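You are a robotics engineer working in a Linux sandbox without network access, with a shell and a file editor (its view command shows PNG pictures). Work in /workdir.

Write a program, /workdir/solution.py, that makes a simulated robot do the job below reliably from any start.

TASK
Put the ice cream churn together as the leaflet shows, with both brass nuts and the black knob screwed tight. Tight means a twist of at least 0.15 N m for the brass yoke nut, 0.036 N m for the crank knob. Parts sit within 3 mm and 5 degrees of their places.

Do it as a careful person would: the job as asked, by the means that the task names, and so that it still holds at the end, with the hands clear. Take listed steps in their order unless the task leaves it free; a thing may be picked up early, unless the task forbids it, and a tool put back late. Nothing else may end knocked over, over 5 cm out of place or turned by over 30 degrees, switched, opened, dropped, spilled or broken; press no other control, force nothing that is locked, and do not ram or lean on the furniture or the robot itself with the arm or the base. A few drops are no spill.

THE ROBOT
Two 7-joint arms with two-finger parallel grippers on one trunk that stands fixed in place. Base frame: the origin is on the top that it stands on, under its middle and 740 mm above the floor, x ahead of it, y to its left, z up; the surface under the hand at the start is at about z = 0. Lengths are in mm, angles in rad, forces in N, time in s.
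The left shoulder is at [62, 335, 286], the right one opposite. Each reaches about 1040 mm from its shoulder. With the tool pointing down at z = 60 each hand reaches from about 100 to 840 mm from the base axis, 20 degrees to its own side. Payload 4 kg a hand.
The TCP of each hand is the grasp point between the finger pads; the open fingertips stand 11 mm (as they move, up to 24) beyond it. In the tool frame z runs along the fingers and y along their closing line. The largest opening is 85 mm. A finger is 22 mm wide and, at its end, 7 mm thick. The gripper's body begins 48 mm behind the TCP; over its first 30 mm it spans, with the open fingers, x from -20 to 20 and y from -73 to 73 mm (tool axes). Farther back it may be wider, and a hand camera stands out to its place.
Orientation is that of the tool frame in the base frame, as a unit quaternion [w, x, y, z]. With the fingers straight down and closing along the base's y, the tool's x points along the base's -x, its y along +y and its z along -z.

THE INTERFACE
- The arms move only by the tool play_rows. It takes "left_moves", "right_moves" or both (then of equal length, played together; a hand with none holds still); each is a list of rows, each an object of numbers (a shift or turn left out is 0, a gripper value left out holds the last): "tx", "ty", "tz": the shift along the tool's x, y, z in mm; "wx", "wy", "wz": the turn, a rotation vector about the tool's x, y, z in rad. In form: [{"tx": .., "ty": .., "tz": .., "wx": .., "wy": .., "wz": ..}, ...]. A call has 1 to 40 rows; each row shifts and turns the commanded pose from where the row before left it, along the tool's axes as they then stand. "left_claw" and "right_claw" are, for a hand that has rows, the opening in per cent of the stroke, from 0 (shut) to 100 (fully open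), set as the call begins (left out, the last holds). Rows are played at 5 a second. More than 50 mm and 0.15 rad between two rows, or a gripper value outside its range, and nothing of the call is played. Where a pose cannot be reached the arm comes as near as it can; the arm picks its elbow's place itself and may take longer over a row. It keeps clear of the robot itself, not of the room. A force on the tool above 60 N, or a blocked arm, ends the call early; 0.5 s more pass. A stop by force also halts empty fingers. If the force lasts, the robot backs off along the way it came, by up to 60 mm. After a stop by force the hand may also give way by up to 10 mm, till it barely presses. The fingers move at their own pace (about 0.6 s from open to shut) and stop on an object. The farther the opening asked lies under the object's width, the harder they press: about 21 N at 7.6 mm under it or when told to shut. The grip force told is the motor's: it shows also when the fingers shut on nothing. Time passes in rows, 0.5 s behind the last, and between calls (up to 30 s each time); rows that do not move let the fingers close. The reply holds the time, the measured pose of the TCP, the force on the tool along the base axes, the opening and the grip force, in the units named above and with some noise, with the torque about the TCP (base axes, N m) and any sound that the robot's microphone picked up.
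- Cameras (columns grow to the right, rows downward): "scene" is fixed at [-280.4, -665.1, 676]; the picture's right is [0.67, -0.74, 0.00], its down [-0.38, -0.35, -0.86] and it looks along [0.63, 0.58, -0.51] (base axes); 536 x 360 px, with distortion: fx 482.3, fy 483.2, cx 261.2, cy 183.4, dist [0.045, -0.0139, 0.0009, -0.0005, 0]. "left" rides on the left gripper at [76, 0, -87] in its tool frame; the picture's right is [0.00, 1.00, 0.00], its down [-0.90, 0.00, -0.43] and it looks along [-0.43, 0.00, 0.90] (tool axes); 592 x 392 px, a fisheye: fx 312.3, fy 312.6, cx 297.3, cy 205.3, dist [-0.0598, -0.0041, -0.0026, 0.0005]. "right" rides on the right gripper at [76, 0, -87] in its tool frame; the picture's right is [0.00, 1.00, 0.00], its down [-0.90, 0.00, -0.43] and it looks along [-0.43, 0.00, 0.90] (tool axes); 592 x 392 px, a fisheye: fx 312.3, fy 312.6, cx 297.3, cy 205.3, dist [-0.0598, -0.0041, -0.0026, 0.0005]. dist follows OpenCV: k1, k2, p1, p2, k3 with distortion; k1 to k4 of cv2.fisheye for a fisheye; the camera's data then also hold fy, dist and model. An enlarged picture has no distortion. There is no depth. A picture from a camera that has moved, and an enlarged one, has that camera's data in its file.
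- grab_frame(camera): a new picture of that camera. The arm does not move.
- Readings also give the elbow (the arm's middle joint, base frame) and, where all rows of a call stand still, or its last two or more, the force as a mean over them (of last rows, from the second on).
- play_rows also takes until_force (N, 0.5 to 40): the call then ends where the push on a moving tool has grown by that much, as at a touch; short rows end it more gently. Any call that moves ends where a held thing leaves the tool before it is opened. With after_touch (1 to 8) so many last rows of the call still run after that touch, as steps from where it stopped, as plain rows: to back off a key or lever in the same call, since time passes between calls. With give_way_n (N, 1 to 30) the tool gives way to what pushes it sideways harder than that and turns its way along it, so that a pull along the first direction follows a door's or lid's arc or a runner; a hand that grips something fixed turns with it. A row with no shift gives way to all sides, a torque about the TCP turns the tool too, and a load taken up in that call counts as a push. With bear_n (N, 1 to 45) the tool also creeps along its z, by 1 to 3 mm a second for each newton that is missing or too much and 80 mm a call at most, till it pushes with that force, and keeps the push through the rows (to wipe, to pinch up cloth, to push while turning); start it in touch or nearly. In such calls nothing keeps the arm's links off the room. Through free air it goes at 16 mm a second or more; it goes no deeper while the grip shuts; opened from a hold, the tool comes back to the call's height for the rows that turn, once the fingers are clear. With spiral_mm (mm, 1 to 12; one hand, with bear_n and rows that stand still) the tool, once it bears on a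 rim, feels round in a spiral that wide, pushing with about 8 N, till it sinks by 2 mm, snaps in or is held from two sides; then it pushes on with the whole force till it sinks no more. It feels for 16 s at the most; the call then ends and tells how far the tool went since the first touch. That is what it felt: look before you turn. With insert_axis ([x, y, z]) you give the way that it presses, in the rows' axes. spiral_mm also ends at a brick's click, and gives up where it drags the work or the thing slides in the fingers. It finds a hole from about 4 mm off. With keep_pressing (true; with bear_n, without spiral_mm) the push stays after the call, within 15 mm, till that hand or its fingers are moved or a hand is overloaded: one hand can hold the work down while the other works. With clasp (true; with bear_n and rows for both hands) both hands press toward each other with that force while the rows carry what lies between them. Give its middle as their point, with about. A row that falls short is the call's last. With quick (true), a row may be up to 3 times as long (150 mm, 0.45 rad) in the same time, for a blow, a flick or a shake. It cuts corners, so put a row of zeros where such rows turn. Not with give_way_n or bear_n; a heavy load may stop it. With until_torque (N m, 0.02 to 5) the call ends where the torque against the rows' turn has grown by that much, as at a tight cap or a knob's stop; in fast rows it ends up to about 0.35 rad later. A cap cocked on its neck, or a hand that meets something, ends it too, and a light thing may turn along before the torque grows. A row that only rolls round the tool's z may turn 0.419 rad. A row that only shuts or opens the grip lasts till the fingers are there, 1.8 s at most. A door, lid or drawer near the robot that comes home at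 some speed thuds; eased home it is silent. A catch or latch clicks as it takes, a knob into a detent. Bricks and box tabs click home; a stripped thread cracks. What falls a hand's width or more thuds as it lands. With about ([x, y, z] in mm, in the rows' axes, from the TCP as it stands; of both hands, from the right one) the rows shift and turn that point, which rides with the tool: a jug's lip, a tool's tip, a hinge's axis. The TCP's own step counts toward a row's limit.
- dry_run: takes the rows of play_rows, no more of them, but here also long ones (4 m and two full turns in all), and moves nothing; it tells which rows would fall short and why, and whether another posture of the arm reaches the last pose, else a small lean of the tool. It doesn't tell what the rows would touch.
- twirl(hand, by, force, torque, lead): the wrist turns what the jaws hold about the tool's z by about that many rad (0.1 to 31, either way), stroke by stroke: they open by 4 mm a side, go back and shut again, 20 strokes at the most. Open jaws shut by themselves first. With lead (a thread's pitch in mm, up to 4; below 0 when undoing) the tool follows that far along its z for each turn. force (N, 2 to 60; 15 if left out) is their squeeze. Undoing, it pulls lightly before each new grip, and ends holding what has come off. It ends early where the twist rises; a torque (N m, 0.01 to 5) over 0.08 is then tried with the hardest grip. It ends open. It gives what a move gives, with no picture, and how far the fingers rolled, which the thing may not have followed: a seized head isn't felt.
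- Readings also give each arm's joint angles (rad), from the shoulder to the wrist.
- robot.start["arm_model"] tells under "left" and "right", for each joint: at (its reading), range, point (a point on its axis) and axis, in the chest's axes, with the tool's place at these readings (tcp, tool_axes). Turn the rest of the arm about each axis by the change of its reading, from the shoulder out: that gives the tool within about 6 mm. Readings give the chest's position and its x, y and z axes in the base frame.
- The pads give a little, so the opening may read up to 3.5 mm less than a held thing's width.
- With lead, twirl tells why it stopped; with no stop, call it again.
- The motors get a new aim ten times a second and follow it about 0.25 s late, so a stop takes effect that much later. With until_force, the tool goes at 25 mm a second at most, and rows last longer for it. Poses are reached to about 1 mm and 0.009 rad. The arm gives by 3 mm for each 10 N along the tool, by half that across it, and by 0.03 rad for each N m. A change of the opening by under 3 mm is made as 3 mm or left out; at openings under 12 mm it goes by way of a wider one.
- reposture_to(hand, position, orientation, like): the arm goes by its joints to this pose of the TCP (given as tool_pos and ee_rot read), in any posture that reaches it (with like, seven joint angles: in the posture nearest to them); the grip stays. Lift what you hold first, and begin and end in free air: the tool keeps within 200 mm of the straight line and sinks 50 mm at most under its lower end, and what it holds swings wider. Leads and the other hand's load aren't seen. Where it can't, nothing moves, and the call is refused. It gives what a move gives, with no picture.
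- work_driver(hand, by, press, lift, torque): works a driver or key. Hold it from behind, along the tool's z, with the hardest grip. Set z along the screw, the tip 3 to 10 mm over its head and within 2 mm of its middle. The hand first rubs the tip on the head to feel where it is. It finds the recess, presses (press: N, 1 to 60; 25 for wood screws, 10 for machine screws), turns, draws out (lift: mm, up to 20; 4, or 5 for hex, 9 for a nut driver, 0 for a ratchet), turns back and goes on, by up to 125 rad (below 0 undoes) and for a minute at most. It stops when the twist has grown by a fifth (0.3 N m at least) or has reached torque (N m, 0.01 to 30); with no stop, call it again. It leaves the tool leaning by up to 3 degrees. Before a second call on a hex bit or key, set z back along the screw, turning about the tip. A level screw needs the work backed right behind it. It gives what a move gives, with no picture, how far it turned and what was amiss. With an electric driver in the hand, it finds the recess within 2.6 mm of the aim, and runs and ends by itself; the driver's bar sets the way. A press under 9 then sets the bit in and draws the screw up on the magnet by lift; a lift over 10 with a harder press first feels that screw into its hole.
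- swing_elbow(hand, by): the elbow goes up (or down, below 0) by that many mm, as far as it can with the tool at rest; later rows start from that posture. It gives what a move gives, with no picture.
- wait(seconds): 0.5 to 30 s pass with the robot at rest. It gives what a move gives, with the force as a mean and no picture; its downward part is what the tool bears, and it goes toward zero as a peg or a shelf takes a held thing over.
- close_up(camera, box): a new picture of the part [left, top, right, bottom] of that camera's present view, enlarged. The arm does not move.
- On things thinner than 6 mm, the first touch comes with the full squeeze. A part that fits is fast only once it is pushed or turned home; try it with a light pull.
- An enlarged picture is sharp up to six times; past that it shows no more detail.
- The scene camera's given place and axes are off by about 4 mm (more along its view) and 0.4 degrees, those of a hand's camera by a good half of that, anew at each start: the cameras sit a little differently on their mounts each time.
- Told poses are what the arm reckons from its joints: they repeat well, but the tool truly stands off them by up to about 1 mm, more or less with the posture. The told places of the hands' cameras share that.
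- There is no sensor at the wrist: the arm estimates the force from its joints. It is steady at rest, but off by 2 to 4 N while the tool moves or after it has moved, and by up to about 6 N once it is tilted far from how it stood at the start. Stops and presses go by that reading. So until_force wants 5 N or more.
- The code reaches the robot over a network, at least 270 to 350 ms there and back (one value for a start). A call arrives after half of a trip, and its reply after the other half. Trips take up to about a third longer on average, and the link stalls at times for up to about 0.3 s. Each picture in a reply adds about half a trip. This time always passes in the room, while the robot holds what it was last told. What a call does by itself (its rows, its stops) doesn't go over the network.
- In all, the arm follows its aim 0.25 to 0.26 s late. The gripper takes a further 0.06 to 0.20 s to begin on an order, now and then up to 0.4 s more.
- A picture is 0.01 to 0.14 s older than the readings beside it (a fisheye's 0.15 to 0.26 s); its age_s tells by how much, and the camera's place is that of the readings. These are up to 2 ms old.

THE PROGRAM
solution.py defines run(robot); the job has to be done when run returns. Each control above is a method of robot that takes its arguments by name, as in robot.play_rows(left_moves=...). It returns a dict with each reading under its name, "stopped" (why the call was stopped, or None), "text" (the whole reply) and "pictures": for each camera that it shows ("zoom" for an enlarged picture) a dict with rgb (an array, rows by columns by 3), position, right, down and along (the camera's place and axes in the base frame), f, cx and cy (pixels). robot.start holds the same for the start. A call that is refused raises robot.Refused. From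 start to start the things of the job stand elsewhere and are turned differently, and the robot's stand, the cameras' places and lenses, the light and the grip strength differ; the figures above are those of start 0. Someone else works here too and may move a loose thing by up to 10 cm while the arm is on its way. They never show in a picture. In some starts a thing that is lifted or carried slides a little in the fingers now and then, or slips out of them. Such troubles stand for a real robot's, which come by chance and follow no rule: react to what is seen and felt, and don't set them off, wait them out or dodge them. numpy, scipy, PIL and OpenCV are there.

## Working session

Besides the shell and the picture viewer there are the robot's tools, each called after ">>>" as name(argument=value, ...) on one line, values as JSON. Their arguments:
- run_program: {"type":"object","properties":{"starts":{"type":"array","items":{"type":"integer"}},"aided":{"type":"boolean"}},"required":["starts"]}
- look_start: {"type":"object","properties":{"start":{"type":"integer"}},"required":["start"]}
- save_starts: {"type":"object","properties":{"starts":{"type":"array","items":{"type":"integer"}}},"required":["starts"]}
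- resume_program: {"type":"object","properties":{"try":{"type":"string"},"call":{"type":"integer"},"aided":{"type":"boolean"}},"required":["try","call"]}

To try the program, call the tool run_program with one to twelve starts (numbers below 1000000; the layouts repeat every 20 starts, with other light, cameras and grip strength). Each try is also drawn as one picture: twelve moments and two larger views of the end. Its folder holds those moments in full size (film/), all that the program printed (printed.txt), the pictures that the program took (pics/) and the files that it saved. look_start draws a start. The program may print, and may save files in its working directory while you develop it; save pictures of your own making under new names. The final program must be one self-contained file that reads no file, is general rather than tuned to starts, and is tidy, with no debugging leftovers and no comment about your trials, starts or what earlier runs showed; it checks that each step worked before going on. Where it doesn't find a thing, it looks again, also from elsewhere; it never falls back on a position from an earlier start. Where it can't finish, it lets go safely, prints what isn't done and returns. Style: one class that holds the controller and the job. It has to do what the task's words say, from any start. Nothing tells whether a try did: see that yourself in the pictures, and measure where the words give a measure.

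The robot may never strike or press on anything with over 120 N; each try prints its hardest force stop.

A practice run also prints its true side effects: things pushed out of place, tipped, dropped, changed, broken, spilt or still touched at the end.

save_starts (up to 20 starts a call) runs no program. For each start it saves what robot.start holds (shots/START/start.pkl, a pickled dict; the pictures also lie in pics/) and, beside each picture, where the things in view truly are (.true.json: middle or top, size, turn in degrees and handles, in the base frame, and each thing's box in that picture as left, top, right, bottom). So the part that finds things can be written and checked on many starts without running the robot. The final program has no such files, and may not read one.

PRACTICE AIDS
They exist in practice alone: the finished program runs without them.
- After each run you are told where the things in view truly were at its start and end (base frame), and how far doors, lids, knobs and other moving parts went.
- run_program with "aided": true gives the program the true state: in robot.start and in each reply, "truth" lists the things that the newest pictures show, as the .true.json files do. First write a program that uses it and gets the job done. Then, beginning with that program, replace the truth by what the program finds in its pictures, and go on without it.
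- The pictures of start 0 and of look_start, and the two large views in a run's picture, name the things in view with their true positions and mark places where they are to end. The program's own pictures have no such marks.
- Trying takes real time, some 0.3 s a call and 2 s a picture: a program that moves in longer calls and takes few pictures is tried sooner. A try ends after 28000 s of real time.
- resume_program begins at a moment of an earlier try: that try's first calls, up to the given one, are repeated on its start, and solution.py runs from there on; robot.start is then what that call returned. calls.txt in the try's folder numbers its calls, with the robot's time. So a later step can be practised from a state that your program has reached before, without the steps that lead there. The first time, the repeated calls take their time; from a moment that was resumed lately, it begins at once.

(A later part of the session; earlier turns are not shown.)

```bash
cd /workdir; cat dev/lg.sh; grep -n "DROP\|RESULT\|DIRECT\|let_go\|TUMBLE\|search\|!!\|PRINT\|SOUND\|make_room" runs/042_start47/log.txt | cut -c1-190 | sed -n 12,150p
```

```text
#!/bin/bash
# compact log view: lg.sh run [from-call [to-call]]
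awk -v a=${2:-0} -v b=${3:-99999} '{n=substr($1,2)+0} n>=a && n<=b' /workdir/runs/$1/log.txt | grep -v "PRINT Done\|stopped twirl\|in_place.*False (-\?[0-9][0-9][0-9]\|stopped play_rows.*as much as was asked\|stopped play_rows.*it sank" | sed -e 's/ r[0-9]*\]/]/; s/ hand would fall short: row [0-9, ]*/ /; s/ (1 is at the shoulder)//; s/play_rows .* joints allow[^|]*| /spiral /; s/the commanded pose.*//; s/ ttilt/ t/; s/ tyaw/ y/' | cut -c1-${W:-170}
21:[113 165s r257]   search knob (312.5,-92.4,10.6 l1.4 h1) 1.00 err[-0.9 -1.4  1.1] ttilt0 tyaw-7.0 3s
22:[113 165s r264]   search first nut (268.0,235.3,9.5 l2.1 h0) 0.92 err[ 0.3 -0.6 -0. ] ttilt0 tyaw159.0 3s
23:[113 165s r268]   search second nut (375.3,-184.8,10.9 l6.5 h-0) 0.88 err[-1.  -1.9  1.3] ttilt0 tyaw-131.0 3s
30:[140 240s r292] DIRECT after 0
31:[143 245s r294] DROP yoke (393.3,-200.2,283.0 l148.8 h-19)
39:[207 324s r337]   search yoke (503.3,62.1,1.9 l10.2 h-90) 0.47 err[ 91.2 210.4 -14.9] ttilt90 tyaw169.0 7s
40:[207 324s r386]   TUMBLE yoke (403.1,-166.3,39.4 l94.5 h168) 0.58 err[-2.5 -1.2  4. ] ttilt90 tyaw169.0 38s
41:[207 324s r397]   search crank (491.3,-155.0,13.5 l87.5 h151) 0.86 err[-1.3 -1.5  1. ] ttilt86 tyaw151.0 11s
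50:[247 441s r439]  let_go yoke (421.3,-367.4,15.2 l24.0 h-179) F [2.7, -1.6, -3.6]
57:[268 472s r457]   search yoke (430.4,-414.7,12.6 l61.0 h168) 0.89 err[-1.2  0.2  0.1] ttilt61 tyaw167.0 4s
66:[307 551s r489]  let_go yoke (422.0,-367.0,16.3 l23.8 h-179) F [1.1, -0.8, -3.3]
73:[328 582s r508]   search yoke (428.4,-407.3,13.0 l60.9 h168) 0.98 err[-0.5 -0.3  0.5] ttilt61 tyaw168.0 4s
82:[367 662s r542]  let_go yoke (421.3,-366.5,15.8 l24.0 h-179) F [2.5, -0.8, -3.0]
89:[388 692s r561]   search yoke (438.0,-399.0,13.7 l61.2 h172) 0.86 err[-0.9  0.2  1.2] ttilt61 tyaw172.0 5s
98:[425 769s r595]  let_go yoke (421.4,-367.3,14.9 l23.8 h-179) F [1.8, 0.4, -4.0]
105:[446 799s r614]   search yoke (429.4,-402.8,13.9 l61.0 h175) 0.94 err[-1.3  0.4  1.4] ttilt61 tyaw175.0 5s
114:[483 877s r650]  let_go yoke (421.5,-366.8,16.4 l24.0 h-179) F [1.3, -1.1, -4.4]
121:[504 907s r670]   search yoke (448.5,-301.9,35.5 l179.2 h-15) 0.86 err[-0.7  0.3  0. ] ttilt179 tyaw165.0 5s
126:[531 963s r690] PRINT Setback: no direct grip for the yoke.
130:[540 984s r701]  let_go yoke (459.9,-377.5,58.3 l104.8 h-0) F [1.5, 0.1, -3.3]
137:[561 1016s r719]   search yoke (475.2,-370.9,35.9 l179.7 h180) 0.85 err[-0.9 -0.8  0.4] ttilt180 tyaw180.0 4s
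145:[597 1093s r750]  let_go yoke (451.4,-374.4,59.0 l105.0 h150) F [1.2, 0.0, -3.7]
151:[618 1125s r768]   search yoke (426.1,-282.0,12.6 l61.6 h13) 1.03 err[-1.4 -0.  -0.1] ttilt61 tyaw-167.0 4s
160:[655 1202s r802]  let_go yoke (458.5,-432.8,15.7 l23.6 h29) F [2.2, 1.0, -2.0]
167:[676 1237s r822]   search yoke (450.6,-379.0,11.9 l61.5 h28) 0.97 err[-1.2  0.4 -0.8] ttilt61 tyaw-152.0 5s
176:[715 1309s r851]  let_go yoke (458.1,-433.2,15.8 l23.8 h29) F [0.4, 0.2, -2.8]
183:[736 1343s r870]   search yoke (447.6,-387.6,12.5 l61.5 h35) 0.95 err[-0.5 -0.2 -0.2] ttilt61 tyaw-145.0 4s
192:[775 1415s r903]  let_go yoke (458.0,-433.7,15.5 l23.6 h29) F [0.6, -0.1, -2.3]
199:[796 1450s r922]   search yoke (451.4,-389.8,11.8 l61.5 h35) 0.99 err[-0.8  0.6 -0.8] ttilt61 tyaw-145.0 4s
208:[835 1520s r951]  let_go yoke (458.1,-433.3,15.5 l24.0 h29) F [2.6, -0.6, -2.4]
215:[856 1555s r969]   search yoke (458.8,-374.0,11.8 l61.5 h31) 0.96 err[-1.4 -0.3 -0.9] ttilt61 tyaw-149.0 4s
220:[883 1609s r987] PRINT Setback: no direct grip for the yoke.
225:[892 1629s r996]   let_go yoke (458.0,-433.2,14.1 l23.7 h29) F [2.5, 1.4, 0.4]
234:[917 1670s r1017]   search yoke (448.3,-389.2,11.4 l61.6 h32) 0.96 err[-1.5 -0.2 -1.2] ttilt61 tyaw-148.0 4s
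243:[956 1749s r1049]  let_go yoke (457.7,-433.8,15.8 l23.7 h29) F [1.2, -0.7, -3.0]
250:[977 1783s r1068]   search yoke (451.1,-401.9,11.5 l61.5 h41) 1.01 err[-0.8  0.5 -1.2] ttilt61 tyaw-139.0 4s
258:[1015 1852s r1096]  let_go yoke (457.8,-433.7,14.3 l23.9 h29) F [2.7, 0.9, 2.0]
265:[1036 1887s r1116]   search yoke (451.8,-390.0,11.8 l61.5 h32) 0.95 err[-0.9  0.  -0.8] ttilt61 tyaw-148.0 4s
274:[1075 1958s r1143]  let_go yoke (458.2,-432.6,16.5 l24.0 h29) F [3.1, 0.2, -4.4]
281:[1096 1992s r1164]   search yoke (498.0,-454.6,34.6 l179.9 h-162) 0.85 err[-1.   0.4 -0.9] ttilt180 tyaw-163.0 4s
282:[1096 1992s r1185]   TUMBLE yoke (498.0,-454.6,34.6 l179.9 h-162) 0.85 err[-1.   0.4 -0.9] ttilt180 tyaw-163.0 20s
290:[1134 2082s r1218]  let_go yoke (451.7,-374.9,59.0 l104.9 h150) F [3.5, 0.8, -4.6]
297:[1156 2119s r1238]   search yoke (444.8,-298.6,11.9 l61.5 h-0) 1.04 err[-1.2  0.  -0.7] ttilt61 tyaw180.0 4s
306:[1193 2196s r1271]  let_go yoke (457.5,-433.6,14.5 l23.8 h29) F [2.5, 0.3, -0.5]
313:[1214 2228s r1290]   search yoke (451.3,-392.8,12.0 l61.6 h37) 0.99 err[-1.4 -0.  -0.6] ttilt61 tyaw-143.0 4s
318:[1243 2286s r1310] PRINT Setback: no direct grip for the yoke.
322:[1252 2306s r1320]  let_go yoke (458.6,-433.4,13.7 l23.6 h29) F [3.5, 0.6, 1.5]
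329:[1273 2340s r1340]   search yoke (516.6,-444.2,34.1 l179.8 h-129) 0.83 err[-0.4 -0.1 -1.4] ttilt180 tyaw-129.0 4s
330:[1273 2340s r1363]   TUMBLE yoke (516.6,-444.2,34.1 l179.8 h-129) 0.84 err[-0.4 -0.1 -1.4] ttilt180 tyaw-129.0 21s
338:[1311 2433s r1395]  let_go yoke (451.6,-374.6,59.0 l105.4 h150) F [1.4, -0.1, -3.6]
345:[1333 2470s r1415]   search yoke (445.0,-292.5,11.5 l61.5 h-2) 1.07 err[-1.6  0.1 -1.2] ttilt61 tyaw178.0 5s
354:[1370 2552s r1448]  let_go yoke (455.2,-364.3,24.3 l23.7 h121) F [3.1, 1.7, -3.0]
365:[1392 2583s r1467]   search yoke (420.0,-391.0,13.0 l61.4 h108) 1.04 err[-0.4 -0.2  0.4] ttilt61 tyaw-72.0 4s
378:[1433 2672s r1499]  let_go yoke (417.7,-366.5,14.5 l23.5 h151) F [3.3, -0.5, -1.5]
385:[1454 2703s r1518]   search yoke (419.9,-411.2,11.9 l61.4 h154) 1.03 err[-1.3  0.5 -0.7] ttilt61 tyaw-26.0 5s
394:[1493 2784s r1549]  let_go yoke (421.6,-366.5,15.8 l24.1 h-179) F [2.6, -0.4, -4.8]
401:[1514 2814s r1567]   search yoke (439.4,-300.0,33.7 l179.8 h-170) 0.83 err[-1.6  1.1 -1.8] ttilt180 tyaw10.0 4s
402:[1514 2814s r1587]   TUMBLE yoke (439.4,-300.0,33.7 l179.8 h-170) 0.83 err[-1.6  1.1 -1.8] ttilt180 tyaw10.0 19s
410:[1550 2910s r1623]  let_go yoke (419.9,-377.2,58.7 l105.1 h180) F [2.8, -0.9, -3.5]
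416:[1571 2945s r1642]   search yoke (460.9,-322.2,11.9 l61.2 h-28) 1.01 err[-1.3  0.2 -0.7] ttilt61 tyaw-28.0 4s
421:[1598 3000s r1662] PRINT Setback: no direct grip for the yoke.
427:[1608 3027s r1675]   let_go yoke (461.4,-367.2,14.7 l23.9 h-179) F [3.6, -1.0, -2.2]
436:[1633 3070s r1695]   search yoke (473.6,-403.3,12.1 l60.9 h172) 0.95 err[-1.3 -0.1 -0.4] ttilt61 tyaw172.0 4s
445:[1670 3146s r1725]  let_go yoke (462.5,-367.4,16.5 l24.1 h-179) F [1.8, -2.3, -4.6]
452:[1691 3176s r1743]   search yoke (474.2,-410.5,12.3 l60.8 h179) 0.97 err[-1.5 -0.2 -0.2] ttilt61 tyaw179.0 4s
461:[1730 3255s r1777]  let_go yoke (458.2,-366.8,15.9 l23.7 h179) F [4.2, -1.6, -3.4]
468:[1751 3287s r1796]   search yoke (443.0,-408.5,11.6 l60.8 h-172) 0.96 err[-1.  -0.4 -0.9] ttilt61 tyaw-172.0 4s
477:[1790 3366s r1829]  let_go yoke (461.2,-366.6,16.3 l23.9 h-179) F [4.1, -1.0, -2.4]
484:[1811 3400s r1848]   search yoke (480.1,-413.7,12.6 l60.9 h176) 0.97 err[-0.8 -0.4  0.1] ttilt61 tyaw176.0 4s
493:[1850 3479s r1878]  let_go yoke (457.7,-367.3,17.2 l23.9 h179) F [1.6, 0.0, -0.8]
500:[1871 3510s r1894]   search yoke (441.7,-405.9,12.9 l60.9 h-174) 0.93 err[-0.7  0.3  0.4] ttilt61 tyaw-174.0 4s
509:[1910 3589s r1925]  let_go yoke (461.5,-366.2,15.8 l23.9 h-179) F [2.8, -0.6, -2.9]
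516:[1931 3623s r1944]   search yoke (472.2,-408.2,12.7 l60.9 h174) 0.95 err[-1.2 -0.   0.2] ttilt61 tyaw174.0 4s
521:[1960 3682s r1962] PRINT Setback: no direct grip for the yoke.
522:[1960 3682s r1962] RESULT yoke FAIL
528:[1970 3703s r1972]  let_go yoke (461.8,-367.7,16.6 l24.1 h-179) F [2.9, -2.2, -3.4]
541:[2003 3753s r1990] DIRECT after 0
542:[2006 3758s r1992] DROP can (392.0,251.3,347.8 l166.6 h-95)
555:[2074 3845s r2047]   search yoke (472.1,-399.1,13.8 l61.1 h171) 0.95 err[-0.5  1.   1.3] ttilt61 tyaw171.0 7s
556:[2074 3845s r2049]   search can (335.5,277.4,37.9 l90.1 h-23) 0.93 err[-0.  -1.1 -0.2] ttilt90 tyaw-24.0 2s
557:[2074 3845s r2064]   search dasher (386.1,271.8,29.1 l90.5 h-169) 0.79 err[ 0.5 -0.1  0.3] ttilt90 tyaw-170.0 15s
567:[2116 3956s r2122]  let_go can (220.7,-360.4,0.9 l0.1 h-90) F [-1.4, -0.8, 0.8]
580:[2155 4033s r2157] DIRECT after 1
581:[2155 4033s r2157] RESULT can ok
587:[2165 4055s r2172]  let_go can (300.6,-198.7,10.3 l0.3 h-90) F [1.1, -1.3, 0.1]
594:[2198 4120s r2205] DIRECT after 0
595:[2201 4125s r2207] DROP knob (317.8,-75.2,276.1 l160.5 h116)
597:[2202 4127s r2208] SOUND ['heard: thud']
604:[2269 4219s r2258]   search knob (463.9,-264.1,10.5 l94.5 h15) 0.18 err[ 146.4 -269.7   -2.7] ttilt76 tyaw-144.0 3s
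605:[2269 4219s r2268]   TUMBLE knob (298.7,18.8,9.3 l75.5 h-88) 0.70 err[-1.7 -0.   0.9] ttilt76 tyaw-144.0 5s
610:[2287 4268s r2290] make_room knob
611:[2287 4268s r2290] PRINT Setback: no hand could get at the knob.
619:[2355 4363s r2343]   search knob (463.6,-265.1,12.9 l94.1 h-5) 0.19 err[ 146.1 -269.7   -0.2] ttilt76 tyaw-144.0 3s
620:[2355 4363s r2354]   TUMBLE knob (298.9,17.9,9.8 l77.2 h-78) 0.70 err[-1.5 -1.   1. ] ttilt76 tyaw-144.0 5s
625:[2373 4417s r2377] make_room knob
626:[2373 4417s r2377] PRINT Setback: no hand could get at the knob.
635:[2441 4514s r2423]   search knob (463.6,-264.7,12.2 l94.0 h6) 0.18 err[ 146.1 -270.1   -0.8] ttilt76 tyaw-144.0 3s
636:[2441 4514s r2432]   TUMBLE knob (298.6,17.6,9.4 l75.4 h-55) 0.68 err[-1.7 -1.2  1. ] ttilt76 tyaw-144.0 4s
641:[2459 4562s r2455] make_room knob
642:[2459 4562s r2455] PRINT Setback: no hand could get at the knob.
650:[2527 4656s r2504]   search knob (475.1,-189.5,6.5 l78.4 h89) 0.29 err[ 172.8 -180.3   -2.6] ttilt76 tyaw-144.0 3s
651:[2527 4656s r2514]   TUMBLE knob (298.9,17.9,9.1 l76.4 h-80) 0.71 err[-1.5 -1.   0.5] ttilt76 tyaw-144.0 5s
656:[2545 4704s r2536] make_room knob
657:[2545 4704s r2536] PRINT Setback: no hand could get at the knob.
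666:[2613 4800s r2586]   search knob (463.8,-265.0,11.7 l94.0 h13) 0.19 err[ 146.3 -270.2   -1.3] ttilt76 tyaw-144.0 3s
667:[2613 4800s r2594]   TUMBLE knob (298.9,17.6,9.5 l75.4 h-66) 0.71 err[-1.4 -1.1  1.1] ttilt76 tyaw-144.0 4s
672:[2631 4846s r2616] make_room knob
673:[2631 4846s r2616] PRINT Setback: no hand could get at the knob.
674:[2631 4846s r2616] RESULT knob FAIL
684:[2663 4923s r2651] DIRECT after 0
685:[2666 4928s r2654] DROP cover (291.7,200.9,285.0 l151.0 h-32)
687:[2667 4930s r2655] SOUND ['heard: thud']
692:[2730 5005s r2700]   search cover (305.9,212.4,8.8 l0.1 h0) 1.12 err[-0.1 -1.6 -0.2] ttilt0 tyaw27.0 4s
693:[2730 5005s r2703]   search knob (463.5,-265.5,11.6 l94.4 h41) 0.19 err[ 146.1 -270.5   -1.5] ttilt76 tyaw-144.0 3s
698:[2757 5071s r2739] DIRECT after 0
699:[2757 5071s r2739] RESULT cover ok
705:[2767 5096s r2758]  let_go cover (219.7,-39.9,0.1 l0.0 h-90) F [1.1, 1.2, 1.6]
```

View /workdir/runs/042_start47/film.png

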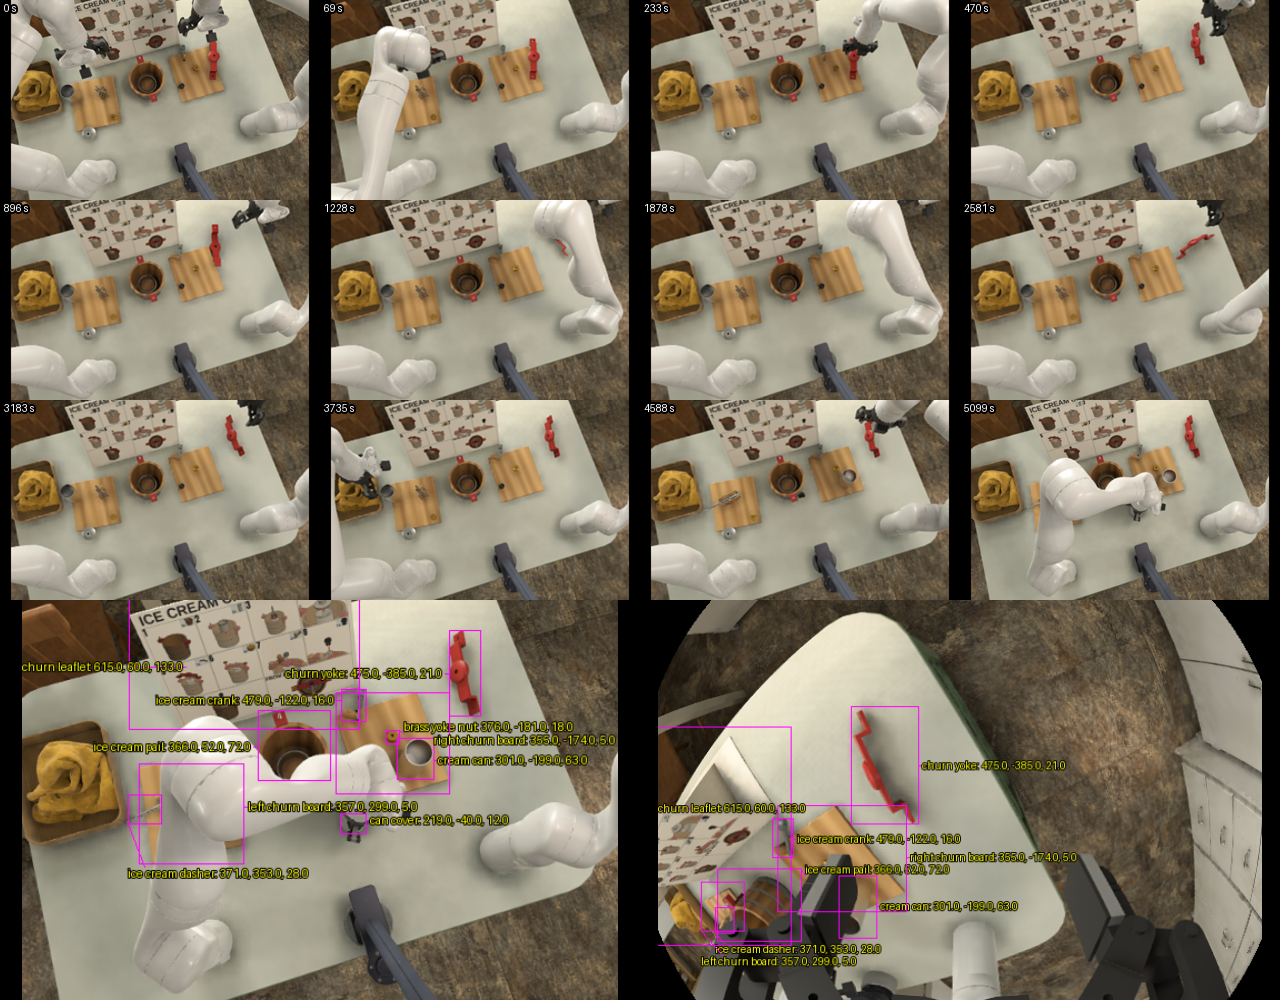

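```bash
cd /workdir && W=200 dev/lg.sh 042_start40 110 | grep -v "^\S* \S* *dry\|wound" | head -150
```

```text
[115 184s]  take_stock None
[115 184s]   search leaflet (469.8,-48.2,0.6 l0.1 h0) 0.72 err[ 1.4 -8.3 -0.4] t0 y-90.0 3s
[115 184s]   search basket (431.0,440.2,0.2 l0.0 h-0) 0.71 err[ 1.   3.3 32.2] t0 y0.0 2s
[115 184s]   search first board (311.2,203.2,-0.8 l0.1 h-1) 1.04  2s
[115 184s]   search second board (296.0,-277.5,-1.1 l0.0 h176) 0.83  2s
[115 184s]  take_stock None
[115 184s]   search yoke (395.2,-361.8,7.5 l3.3 h142) 0.98 err[-0.   1.5  1.9] t3 y142.0 7s
[115 184s]   search can (332.9,259.2,9.3 l0.0 h-1) 1.12 err[-0.1  0.1  0.3] t0 y179.0 2s
[115 184s]   search dasher (354.7,163.7,11.4 l0.1 h70) 0.71 err[-0.2 -0.2  1.9] t0 y-110.0 14s
[115 184s]   search cover (248.7,254.1,9.9 l0.2 h0) 1.13 err[-0.3  0.1  0.9] t0 y-36.0 4s
[115 184s]   search crank (424.0,-200.9,14.7 l88.3 h-88) 0.78 err[ 0.1 -0.2  0.4] t85 y-88.0 11s
[115 184s]   search knob (236.2,-264.8,9.1 l5.2 h1) 0.96 err[ 0.1  0.3 -0.4] t0 y-94.0 3s
[115 184s]   search first nut (252.8,160.1,10.9 l2.9 h-1) 0.87 err[0.4 0.1 1.4] t0 y9.0 3s
[115 184s]   search second nut (250.7,-183.2,10.5 l1.8 h1) 0.85 err[0.9 1.  1. ] t0 y35.0 3s
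[115 184s] STEP 2 _grip ('can',)
[115 184s] locate can
[118 222s]  reposture right [ 0.1  0.5  1.1  1.1 -0.4  1.8  0.3] like [-0.5  0.4 -0.   1.1 -0.   1.7 -0.1]
[119 225s]  reposture -> True [-0.5  0.4  0.   1.1  0.   1.7 -0.1]
[137 251s]  measure -> can (332.9,258.8,9.0 l0.0 h-1) 0.82 err[-0.1 -0.2  0. ] t0 y179.0
[137 251s]  contrast 0.356
[137 251s]  contrast 0.507
[137 251s]  contrast 0.467
[137 251s] pick can
[141 260s]  TRUTH moved cream can [333.0, 259.0, 63.0] -> [325.0, 230.0, 63.0] tilt 0
[141 260s]  reach left (333.0,258.8,150.3 l180.0 h-96) pitch 0 direct True open 74 w 58 [0.3 0.2 0.  2.2 0.  0.7 1.4]
[143 262s]  !! pick the can is no longer where it was
[143 262s]     best agreement 0.13
[143 262s] PRINT Setback: the can is no longer where it was.
[143 262s] locate can
[162 291s]  measure -> can (334.4,259.2,9.0 l0.0 h0) 0.14 err[ 9.4 29.1  0. ] t0 y178.0
[162 291s]  take_stock can
[162 291s]   search can (325.5,229.7,9.3 l0.0 h0) 1.17 err[ 0.5 -0.3  0.3] t0 y178.0 2s
[182 328s]  measure -> can (325.3,229.8,9.0 l0.1 h-0) 0.77 err[ 0.3 -0.2  0. ] t0 y178.0
[182 328s]  contrast 0.236
[182 328s]  contrast 0.460
[182 328s]  contrast 0.486
[182 328s] pick can
[185 336s]  reposture left [ 2.3 -0.4  2.5  1.1  0.2  1.7 -0.2] like [-0.5  0.4  0.   1.1  0.   1.7 -0.1]
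[186 343s]  reposture -> True [-0.4  0.4  0.   1.1 -0.   1.7 -0. ]
[190 354s]  reach left (325.4,229.7,150.3 l179.9 h74) pitch 0 direct True open 74 w 58 [ 0.2  0.2 -0.2  2.2  0.1  0.7 -1.7]
[195 361s] pick -> True w 57.2 ag 0.86
[195 361s] DIRECT after 0
[198 366s] DROP can (316.9,152.0,349.3 l149.8 h75)
[199 367s] TRUTH moved cream can [343.0, 153.0, 304.0] -> [319.0, 53.0, 56.0] tilt 176
[199 367s] SOUND ['heard: thud']
[199 367s] STEP 3 _grip ('can',)
[199 367s] locate can
[199 367s]  survey 0
[240 422s]   reposture right [-1.   0.6 -1.2  1.1  0.6  1.8 -0.5] like [-0.5  0.4 -0.   1.1 -0.   1.7 -0.1]
[241 426s]   reposture -> True [-0.5  0.4 -0.   1.1  0.   1.7 -0.1]
[266 455s]  take_stock can
[266 455s]   search can (319.0,51.8,0.6 l2.3 h-1) 0.90 err[-0.2  1.  -1.4] t176 y169.0 3s
[284 494s]  measure -> can (318.8,48.7,1.8 l3.7 h-3) 0.65 err[ 0.  -0.9 -0.3] t176 y169.0
[284 494s]  contrast 0.103
[284 494s]  contrast 0.045
[284 494s]  contrast 0.024
[284 494s] pick can
[288 523s]  reach left (322.9,68.2,138.8 l161.4 h-109) pitch -165 direct False open 74 w 58 [ 0.4  0.4 -0.2  2.1 -0.5  0.6  1.7]
[293 530s] pick -> False w 57.7 ag 0.60
[293 530s] set_down
[293 530s]  reach NO PLAN None
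[298 545s]  reach left (320.1,57.5,130.3 l161.2 h-109) [ 0.4  0.4 -0.2  2.1 -0.5  0.6  1.7]
[300 546s]  look_in_hand -> change 0.9 score 0.59 first 0.58 (318.8,58.1,133.4 l175.7 h-3) err[ 0.8  0.1 -0.5] t176 y169.0 w 57.7
[303 552s]  let_go can (319.2,55.3,109.3 l176.3 h-3) F [2.8, 7.7, 1.4]
[305 555s] locate can
[324 577s]  follow_pail True (293.2,-42.8,0.0 l0.0 h21) -> (294.3,-43.4,0.0 l0.0 h20) 0.80 err[ 0.3 -0.4 -0. ] t0 y20.0 2 t0.8
[324 577s]  measure -> can (319.2,54.7,109.4 l176.8 h-5) 0.62 err[-0.1 -0.2 -0.5] t177 y169.0
[324 577s]  contrast 0.094
[324 577s]  contrast 0.045
[324 577s]  contrast 0.024
[324 577s] pick can
[328 607s]  reach left (323.5,66.8,138.8 l161.9 h-112) pitch -165 direct False open 74 w 58 [ 0.2  0.4 -0.4  2.1 -0.3  0.6  1.6]
[333 614s] pick -> False w 56.7 ag 0.61
[333 614s] set_down
[333 614s]  reach NO PLAN None
[338 629s]  reach left (320.2,56.6,130.4 l161.8 h-112) [ 0.2  0.4 -0.4  2.1 -0.3  0.6  1.6]
[340 630s]  look_in_hand -> change 1.5 score 0.59 first 0.58 (318.7,57.0,133.6 l176.3 h-5) err[ 0.3 -0.5 -0.3] t177 y170.0 w 56.7
[343 636s]  let_go can (318.7,54.2,109.3 l176.7 h-5) F [1.1, 6.6, 1.0]
[345 639s] locate can
[364 660s]  follow_pail True (294.3,-43.4,0.0 l0.0 h20) -> (295.7,-44.3,0.0 l0.0 h19) 0.82 err[ 0.7 -1.3  0. ] t0 y19.0 2 t0.9
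[364 660s]  measure -> can (319.0,54.2,109.7 l176.3 h-7) 0.61 err[-0.1 -0.2 -0.2] t176 y169.0
[364 660s]  contrast 0.089
[364 660s]  contrast 0.046
[364 660s]  contrast 0.023
[364 660s] pick can
[368 690s]  reach left (322.9,66.7,138.8 l161.3 h-107) pitch -165 direct False open 74 w 58 [ 0.1  0.4 -0.5  2.1 -0.2  0.6  1.4]
[373 697s] pick -> False w 57.7 ag 0.59
[373 697s] set_down
[373 697s]  reach NO PLAN None
[373 697s]  reach NO PLAN None
[373 697s]  let_go can (319.2,53.8,109.6 l176.2 h-6) F [-0.3, 1.1, 0.1]
[375 700s]  !! set_down there is no place to put the can down
[375 700s] PRINT Setback: there is no place to put the can down.
[375 700s] locate can
[394 721s]  measure -> can (319.7,54.0,109.6 l176.5 h-6) 0.65 err[ 0.5 -0.  -0.3] t176 y170.0
[394 721s]  contrast 0.102
[394 721s]  contrast 0.047
[394 721s]  contrast 0.024
[394 721s] pick can
[398 752s]  reach left (328.1,65.8,136.5 l161.6 h-127) pitch -165 direct False open 74 w 58 [ 0.1  0.5 -0.6  2.  -0.1  0.7  1.7]
[403 759s] pick -> False w 57.7 ag 0.63
[403 759s] set_down
[403 759s]  reach NO PLAN None
[403 759s]  reach NO PLAN None
[403 759s]  let_go can (319.6,53.8,108.9 l176.6 h-6) F [0.9, 1.5, 1.4]
[405 762s]  !! set_down there is no place to put the can down
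[405 762s] PRINT Setback: there is no place to put the can down.
[405 762s] clear_hands
[409 771s] locate can
[427 797s]  measure -> can (320.1,54.1,109.5 l176.7 h-5) 0.63 err[ 0.   0.2 -0.4] t177 y171.0
[427 797s]  contrast 0.115
[427 797s]  contrast 0.048
[427 797s]  contrast 0.025
[427 797s] pick can
[431 829s]  reach left (321.6,66.9,138.8 l161.8 h-95) pitch -165 direct False open 74 w 58 [ 0.1  0.4 -0.6  2.2 -0.2  0.5  1.2]
[436 836s] pick -> False w 57.7 ag 0.61
[436 836s] set_down
[436 836s]  reach NO PLAN None
[438 838s]  stopped play_rows stopped in row 4 (left hand): the held thing left the tool; 
[439 839s]  !! set_down the can slipped out of the fingers
[439 839s] PRINT Setback: the can slipped out of the fingers.
[439 839s] locate can
[439 839s]  survey 0
[481 894s]   reposture right [-1.   0.6 -1.2  1.1  0.6  1.8 -0.5] like [-0.5  0.4 -0.   1.1 -0.   1.7 -0.1]
[482 898s]   reposture -> True [-0.5  0.4 -0.   1.1  0.   1.7 -0.1]
[507 929s]  take_stock can
[507 929s]   search can (322.7,66.9,-0.4 l0.1 h-0) 1.02 err[-0.2 -0.1 -0.4] t180 y164.0 3s
[525 966s]  measure -> can (323.1,66.3,0.0 l0.1 h-0) 0.61 err[ 0.2 -0.7  0. ] t180 y164.0
[525 966s]  contrast 0.081
[525 966s]  contrast 0.039
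[525 966s]  contrast 0.029
[525 966s] pick can
[529 992s]  reach left (319.1,45.0,133.7 l150.0 h-101) pitch 150 direct False open 74 w 58 [1.2 0.7 0.1 1.7 0.3 1.2 0.6]
[534 998s] pick -> False w 57.7 ag 0.63
[534 998s] set_down
[539 1017s]  reach left (291.3,-394.3,83.9 l135.0 h-79) [ 1.1  0.9 -0.2  1.5 -0.2 -0.1  0.5]
[541 1019s]  look_in_hand -> change 3.0 score 0.69 first 0.68 (291.1,-390.2,83.1 l104.3 h14) err[ 0.1 -0.6  0.7] t105 y-170.0 w 57.7
[544 1024s]  let_go can (290.7,-389.3,54.6 l105.5 h14) F [0.8, 0.4, -2.6]
[545 1026s]  TRUTH moved cream can [300.0, -440.0, 41.0] -> [305.0, -448.0, 29.0] tilt 90
[546 1028s] locate can
[568 1064s]  measure -> can (292.6,-389.9,50.8 l102.0 h15) 0.32 err[-2.4  6.2 10.7] t90 y-171.0
[568 1064s]  take_stock can
[568 1064s]   search can (314.1,-501.4,25.1 l87.9 h72) 0.88 err[ 0.4 -0.2 -2. ] t90 y-171.0 2s
[588 1102s]  measure -> can (313.6,-501.6,29.0 l88.0 h143) 0.52 err[-0.3 -0.3  1.9] t90 y-171.0
[593 1111s]  contrast 0.068
[593 1111s] pick can
[597 1125s]  reach right (317.2,-523.3,48.0 l118.0 h99) pitch -30 direct True open 74 w 58 [ 1.6 -1.6  1.9  1.4  0.5  1.7  2. ]
[602 1132s] pick -> True w 58.0 ag 0.49
[602 1132s] DIRECT after 1
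[602 1132s] RESULT can ok
```

```bash
cd /workdir && W=200 dev/lg.sh 042_start42 110 | grep -v "^\S* \S* *dry\|wound" | head -100; for r in 44 45; do echo == $r; grep "DROP\|RESULT\|DIRECT\|let_go\|TUMBLE\|!!\|PRINT\|SOUND" runs/042_start$r/log.txt | cut -c1-170; done
```

```text
[116 183s]  take_stock None
[116 183s]   search leaflet (394.5,96.2,0.7 l0.1 h0) 0.81 err[ 1.8  0.8 -0.1] t0 y-90.0 3s
[116 183s]   search basket (381.6,588.7,0.5 l0.1 h-0) 0.78 err[ 1.6  1.8 32.5] t0 y0.0 2s
[116 183s]   search first board (254.6,-125.2,-0.6 l0.0 h0) 0.96  2s
[116 183s]   search second board (254.4,347.0,-1.3 l0.1 h0) 0.84  2s
[116 183s]  take_stock None
[116 183s]   search yoke (303.6,-190.9,10.0 l0.4 h173) 1.07 err[-0.4  0.2  0.5] t0 y173.0 6s
[116 183s]   search can (352.0,422.8,10.1 l0.5 h0) 0.96 err[-0.2  1.5  1.1] t0 y-28.0 2s
[116 183s]   search dasher (315.4,297.3,10.7 l0.4 h-0) 0.66 err[-0.   1.9  1.2] t0 y-90.0 13s
[116 183s]   search cover (218.0,407.0,11.2 l0.7 h-1) 1.01 err[-0.1  1.9  2.2] t0 y-80.0 4s
[116 183s]   search crank (289.5,-82.6,8.2 l1.1 h-18) 1.02 err[-0.7 -0.1 -0.5] t0 y-18.0 11s
[116 183s]   search knob (161.9,-124.2,9.8 l2.0 h1) 1.05 err[-0.6 -0.1  0.3] t0 y28.0 2s
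[116 183s]   search first nut (238.4,-102.3,9.4 l3.9 h0) 0.90 err[-1.  -0.1 -0.2] t0 y-4.0 3s
[116 183s]   search second nut (171.3,301.1,7.1 l3.0 h-1) 0.88 err[-0.9  1.4 -2.4] t0 y-83.0 3s
[116 183s] STEP 2 _grip ('can',)
[116 183s] locate can
[119 221s]  reposture right [ 0.   0.5  0.9  1.1 -0.4  1.7  0.2] like [-0.5  0.4 -0.   1.1 -0.   1.7 -0.1]
[120 225s]  reposture -> True [-0.5  0.4  0.   1.1 -0.   1.7 -0.1]
[138 249s]  measure -> can (351.2,421.7,9.1 l0.1 h-2) 0.82 err[-0.7  0.6  0.1] t0 y-28.0
[138 249s]  contrast 0.409
[138 249s]  contrast 0.572
[138 249s]  contrast 0.482
[138 249s] pick can
[142 258s]  reach left (351.5,421.5,150.3 l179.9 h-84) pitch 0 direct True open 74 w 58 [-0.3  0.2 -0.   2.2  0.   0.7  1.8]
[147 264s] pick -> True w 56.6 ag 0.87
[147 264s] DIRECT after 0
[150 270s] DROP can (293.7,248.3,349.2 l165.4 h-84)
[151 271s] TRUTH moved cream can [306.0, 246.0, 298.0] -> [332.0, 158.0, 29.0] tilt 90
[151 271s] SOUND ['heard: thud']
[151 271s] STEP 3 _grip ('can',)
[151 271s] locate can
[151 271s]  survey 0
[152 271s]   TRUTH moved cream can [332.0, 158.0, 29.0] -> [344.0, 163.0, 29.0] tilt 90
[154 276s]   TRUTH moved cream can [342.0, 162.0, 29.0] -> [353.0, 166.0, 29.0] tilt 90
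[157 281s]   TRUTH moved cream can [354.0, 167.0, 29.0] -> [342.0, 162.0, 29.0] tilt 90
[158 282s]   TRUTH moved cream can [342.0, 162.0, 29.0] -> [349.0, 165.0, 29.0] tilt 90
[159 282s]   TRUTH moved cream can [349.0, 165.0, 29.0] -> [337.0, 161.0, 29.0] tilt 90
[160 282s]   TRUTH moved cream can [337.0, 161.0, 29.0] -> [342.0, 162.0, 29.0] tilt 90
[162 286s]   TRUTH moved cream can [345.0, 164.0, 29.0] -> [335.0, 160.0, 29.0] tilt 90
[163 287s]   TRUTH moved cream can [335.0, 160.0, 29.0] -> [345.0, 164.0, 29.0] tilt 90
[164 287s]   TRUTH moved cream can [345.0, 164.0, 29.0] -> [334.0, 160.0, 29.0] tilt 90
[165 287s]   TRUTH moved cream can [334.0, 160.0, 29.0] -> [345.0, 164.0, 29.0] tilt 90
[166 290s]   TRUTH moved cream can [345.0, 164.0, 29.0] -> [352.0, 166.0, 29.0] tilt 90
[167 291s]   TRUTH moved cream can [352.0, 166.0, 29.0] -> [333.0, 160.0, 29.0] tilt 90
[170 292s]   TRUTH moved cream can [336.0, 161.0, 29.0] -> [357.0, 168.0, 29.0] tilt 90
[171 296s]   TRUTH moved cream can [357.0, 168.0, 29.0] -> [343.0, 163.0, 29.0] tilt 90
[172 297s]   TRUTH moved cream can [343.0, 163.0, 29.0] -> [350.0, 166.0, 29.0] tilt 90
[173 299s]   TRUTH moved cream can [350.0, 166.0, 29.0] -> [341.0, 163.0, 29.0] tilt 90
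[174 299s]   TRUTH moved cream can [341.0, 163.0, 29.0] -> [352.0, 167.0, 29.0] tilt 90
[175 299s]   TRUTH moved cream can [352.0, 167.0, 29.0] -> [347.0, 165.0, 29.0] tilt 90
[176 301s]   TRUTH moved cream can [347.0, 165.0, 29.0] -> [340.0, 163.0, 29.0] tilt 90
[177 302s]   TRUTH moved cream can [340.0, 163.0, 29.0] -> [354.0, 168.0, 29.0] tilt 90
[178 303s]   TRUTH moved cream can [354.0, 168.0, 29.0] -> [346.0, 165.0, 29.0] tilt 90
[179 303s]   TRUTH moved cream can [346.0, 165.0, 29.0] -> [356.0, 169.0, 29.0] tilt 90
[180 303s]   TRUTH moved cream can [356.0, 169.0, 29.0] -> [340.0, 163.0, 29.0] tilt 90
[181 306s]   TRUTH moved cream can [340.0, 163.0, 29.0] -> [335.0, 161.0, 29.0] tilt 90
[182 307s]   TRUTH moved cream can [335.0, 161.0, 29.0] -> [355.0, 168.0, 29.0] tilt 90
[185 308s]   TRUTH moved cream can [355.0, 169.0, 29.0] -> [334.0, 161.0, 29.0] tilt 90
[187 312s]   TRUTH moved cream can [334.0, 161.0, 29.0] -> [356.0, 169.0, 29.0] tilt 90
[190 313s]   TRUTH moved cream can [354.0, 168.0, 29.0] -> [334.0, 161.0, 29.0] tilt 90
[191 320s]   TRUTH moved cream can [334.0, 161.0, 29.0] -> [346.0, 166.0, 29.0] tilt 90
[192 322s]   TRUTH moved cream can [346.0, 166.0, 29.0] -> [355.0, 169.0, 29.0] tilt 90
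[192 322s]   reposture right [-1.   0.6 -1.2  1.1  0.6  1.8 -0.5] like [-0.5  0.4 -0.   1.1 -0.   1.7 -0.1]
[193 326s]    TRUTH moved cream can [355.0, 169.0, 29.0] -> [335.0, 162.0, 29.0] tilt 90
[193 326s]   reposture -> True [-0.5  0.4 -0.   1.1  0.   1.7 -0.1]
[194 326s]   TRUTH moved cream can [335.0, 162.0, 29.0] -> [350.0, 167.0, 29.0] tilt 90
[197 333s]   TRUTH moved cream can [350.0, 168.0, 29.0] -> [342.0, 165.0, 29.0] tilt 90
[198 333s]   TRUTH moved cream can [342.0, 165.0, 29.0] -> [351.0, 168.0, 29.0] tilt 90
[199 333s]   TRUTH moved cream can [351.0, 168.0, 29.0] -> [346.0, 166.0, 29.0] tilt 90
[200 335s]   TRUTH moved cream can [346.0, 166.0, 29.0] -> [337.0, 163.0, 29.0] tilt 90
[201 336s]   TRUTH moved cream can [337.0, 163.0, 29.0] -> [357.0, 170.0, 29.0] tilt 90
[202 338s]   TRUTH moved cream can [357.0, 170.0, 29.0] -> [351.0, 168.0, 29.0] tilt 90
[204 338s]   TRUTH moved cream can [354.0, 170.0, 29.0] -> [334.0, 162.0, 29.0] tilt 90
[206 341s]   TRUTH moved cream can [331.0, 161.0, 29.0] -> [346.0, 167.0, 29.0] tilt 90
[208 343s]   TRUTH moved cream can [349.0, 168.0, 29.0] -> [335.0, 163.0, 29.0] tilt 90
[209 343s]   TRUTH moved cream can [335.0, 163.0, 29.0] -> [342.0, 166.0, 29.0] tilt 90
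[210 346s]   TRUTH moved cream can [342.0, 166.0, 29.0] -> [354.0, 170.0, 29.0] tilt 90
[211 348s]   TRUTH moved cream can [354.0, 170.0, 29.0] -> [347.0, 168.0, 29.0] tilt 90
[212 349s]   TRUTH moved cream can [347.0, 168.0, 29.0] -> [356.0, 171.0, 29.0] tilt 90
[213 349s]   TRUTH moved cream can [356.0, 171.0, 29.0] -> [344.0, 166.0, 29.0] tilt 90
[214 349s]   TRUTH moved cream can [344.0, 166.0, 29.0] -> [331.0, 162.0, 29.0] tilt 90
[215 351s]   TRUTH moved cream can [331.0, 162.0, 29.0] -> [339.0, 165.0, 29.0] tilt 90
[217 354s]   TRUTH moved cream can [342.0, 166.0, 29.0] -> [352.0, 170.0, 29.0] tilt 90
[218 354s]   TRUTH moved cream can [352.0, 170.0, 29.0] -> [341.0, 165.0, 29.0] tilt 90
[218 354s]  take_stock can
[218 354s]   search can (336.8,221.3,28.1 l90.6 h169) 0.78 err[14.1  5.6 -1.5] t90 y20.0 2s
[218 354s]   TUMBLE can (336.8,221.4,28.1 l90.6 h168) 0.78 err[14.1  5.6 -1.5] t90 y20.0 6s
[219 354s]  TRUTH moved cream can [341.0, 165.0, 29.0] -> [344.0, 168.0, 29.0] tilt 90
[220 380s]  TRUTH moved cream can [344.0, 168.0, 29.0] -> [356.0, 173.0, 29.0] tilt 90
[221 381s]  TRUTH moved cream can [356.0, 173.0, 29.0] -> [338.0, 166.0, 29.0] tilt 90
[222 383s]  TRUTH moved cream can [338.0, 166.0, 29.0] -> [331.0, 164.0, 29.0] tilt 90
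[223 383s]  TRUTH moved cream can [331.0, 164.0, 29.0] -> [340.0, 167.0, 29.0] tilt 90
[224 383s]  TRUTH moved cream can [340.0, 167.0, 29.0] -> [356.0, 173.0, 29.0] tilt 90
[225 383s]  TRUTH moved cream can [356.0, 173.0, 29.0] -> [337.0, 166.0, 29.0] tilt 90
[226 392s]  TRUTH moved cream can [337.0, 166.0, 29.0] -> [348.0, 170.0, 29.0] tilt 90
[228 394s]  TRUTH moved cream can [351.0, 172.0, 29.0] -> [340.0, 168.0, 29.0] tilt 90
[229 394s]  TRUTH moved cream can [340.0, 168.0, 29.0] -> [351.0, 172.0, 29.0] tilt 90
[231 394s]  TRUTH moved cream can [349.0, 171.0, 29.0] -> [330.0, 164.0, 29.0] tilt 90
[233 400s]  TRUTH moved cream can [330.0, 164.0, 29.0] -> [346.0, 170.0, 29.0] tilt 90
[234 401s]  TRUTH moved cream can [346.0, 170.0, 29.0] -> [355.0, 174.0, 29.0] tilt 90
== 44
[143 255s r282] DIRECT after 0
[144 258s r283] SOUND ['heard: thud']
[239 404s r352] DIRECT after 0
[239 404s r352] RESULT crank ok
[244 414s r358]  SOUND ['heard: thud']
[245 415s r358]  !! set_down the crank slipped out of the fingers
[245 415s r358] PRINT Setback: the crank slipped out of the fingers.
== 45
[142 244s r274] DIRECT after 0
[145 248s r276] DROP cover (304.2,222.9,278.5 l152.8 h-11)
[146 250s r277] SOUND ['heard: thud']
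[239 387s r344] DIRECT after 0
[239 387s r344] RESULT cover ok
[249 410s r358]  let_go cover (460.3,120.1,0.4 l0.1 h-30) F [0.7, -0.4, 0.3]
```

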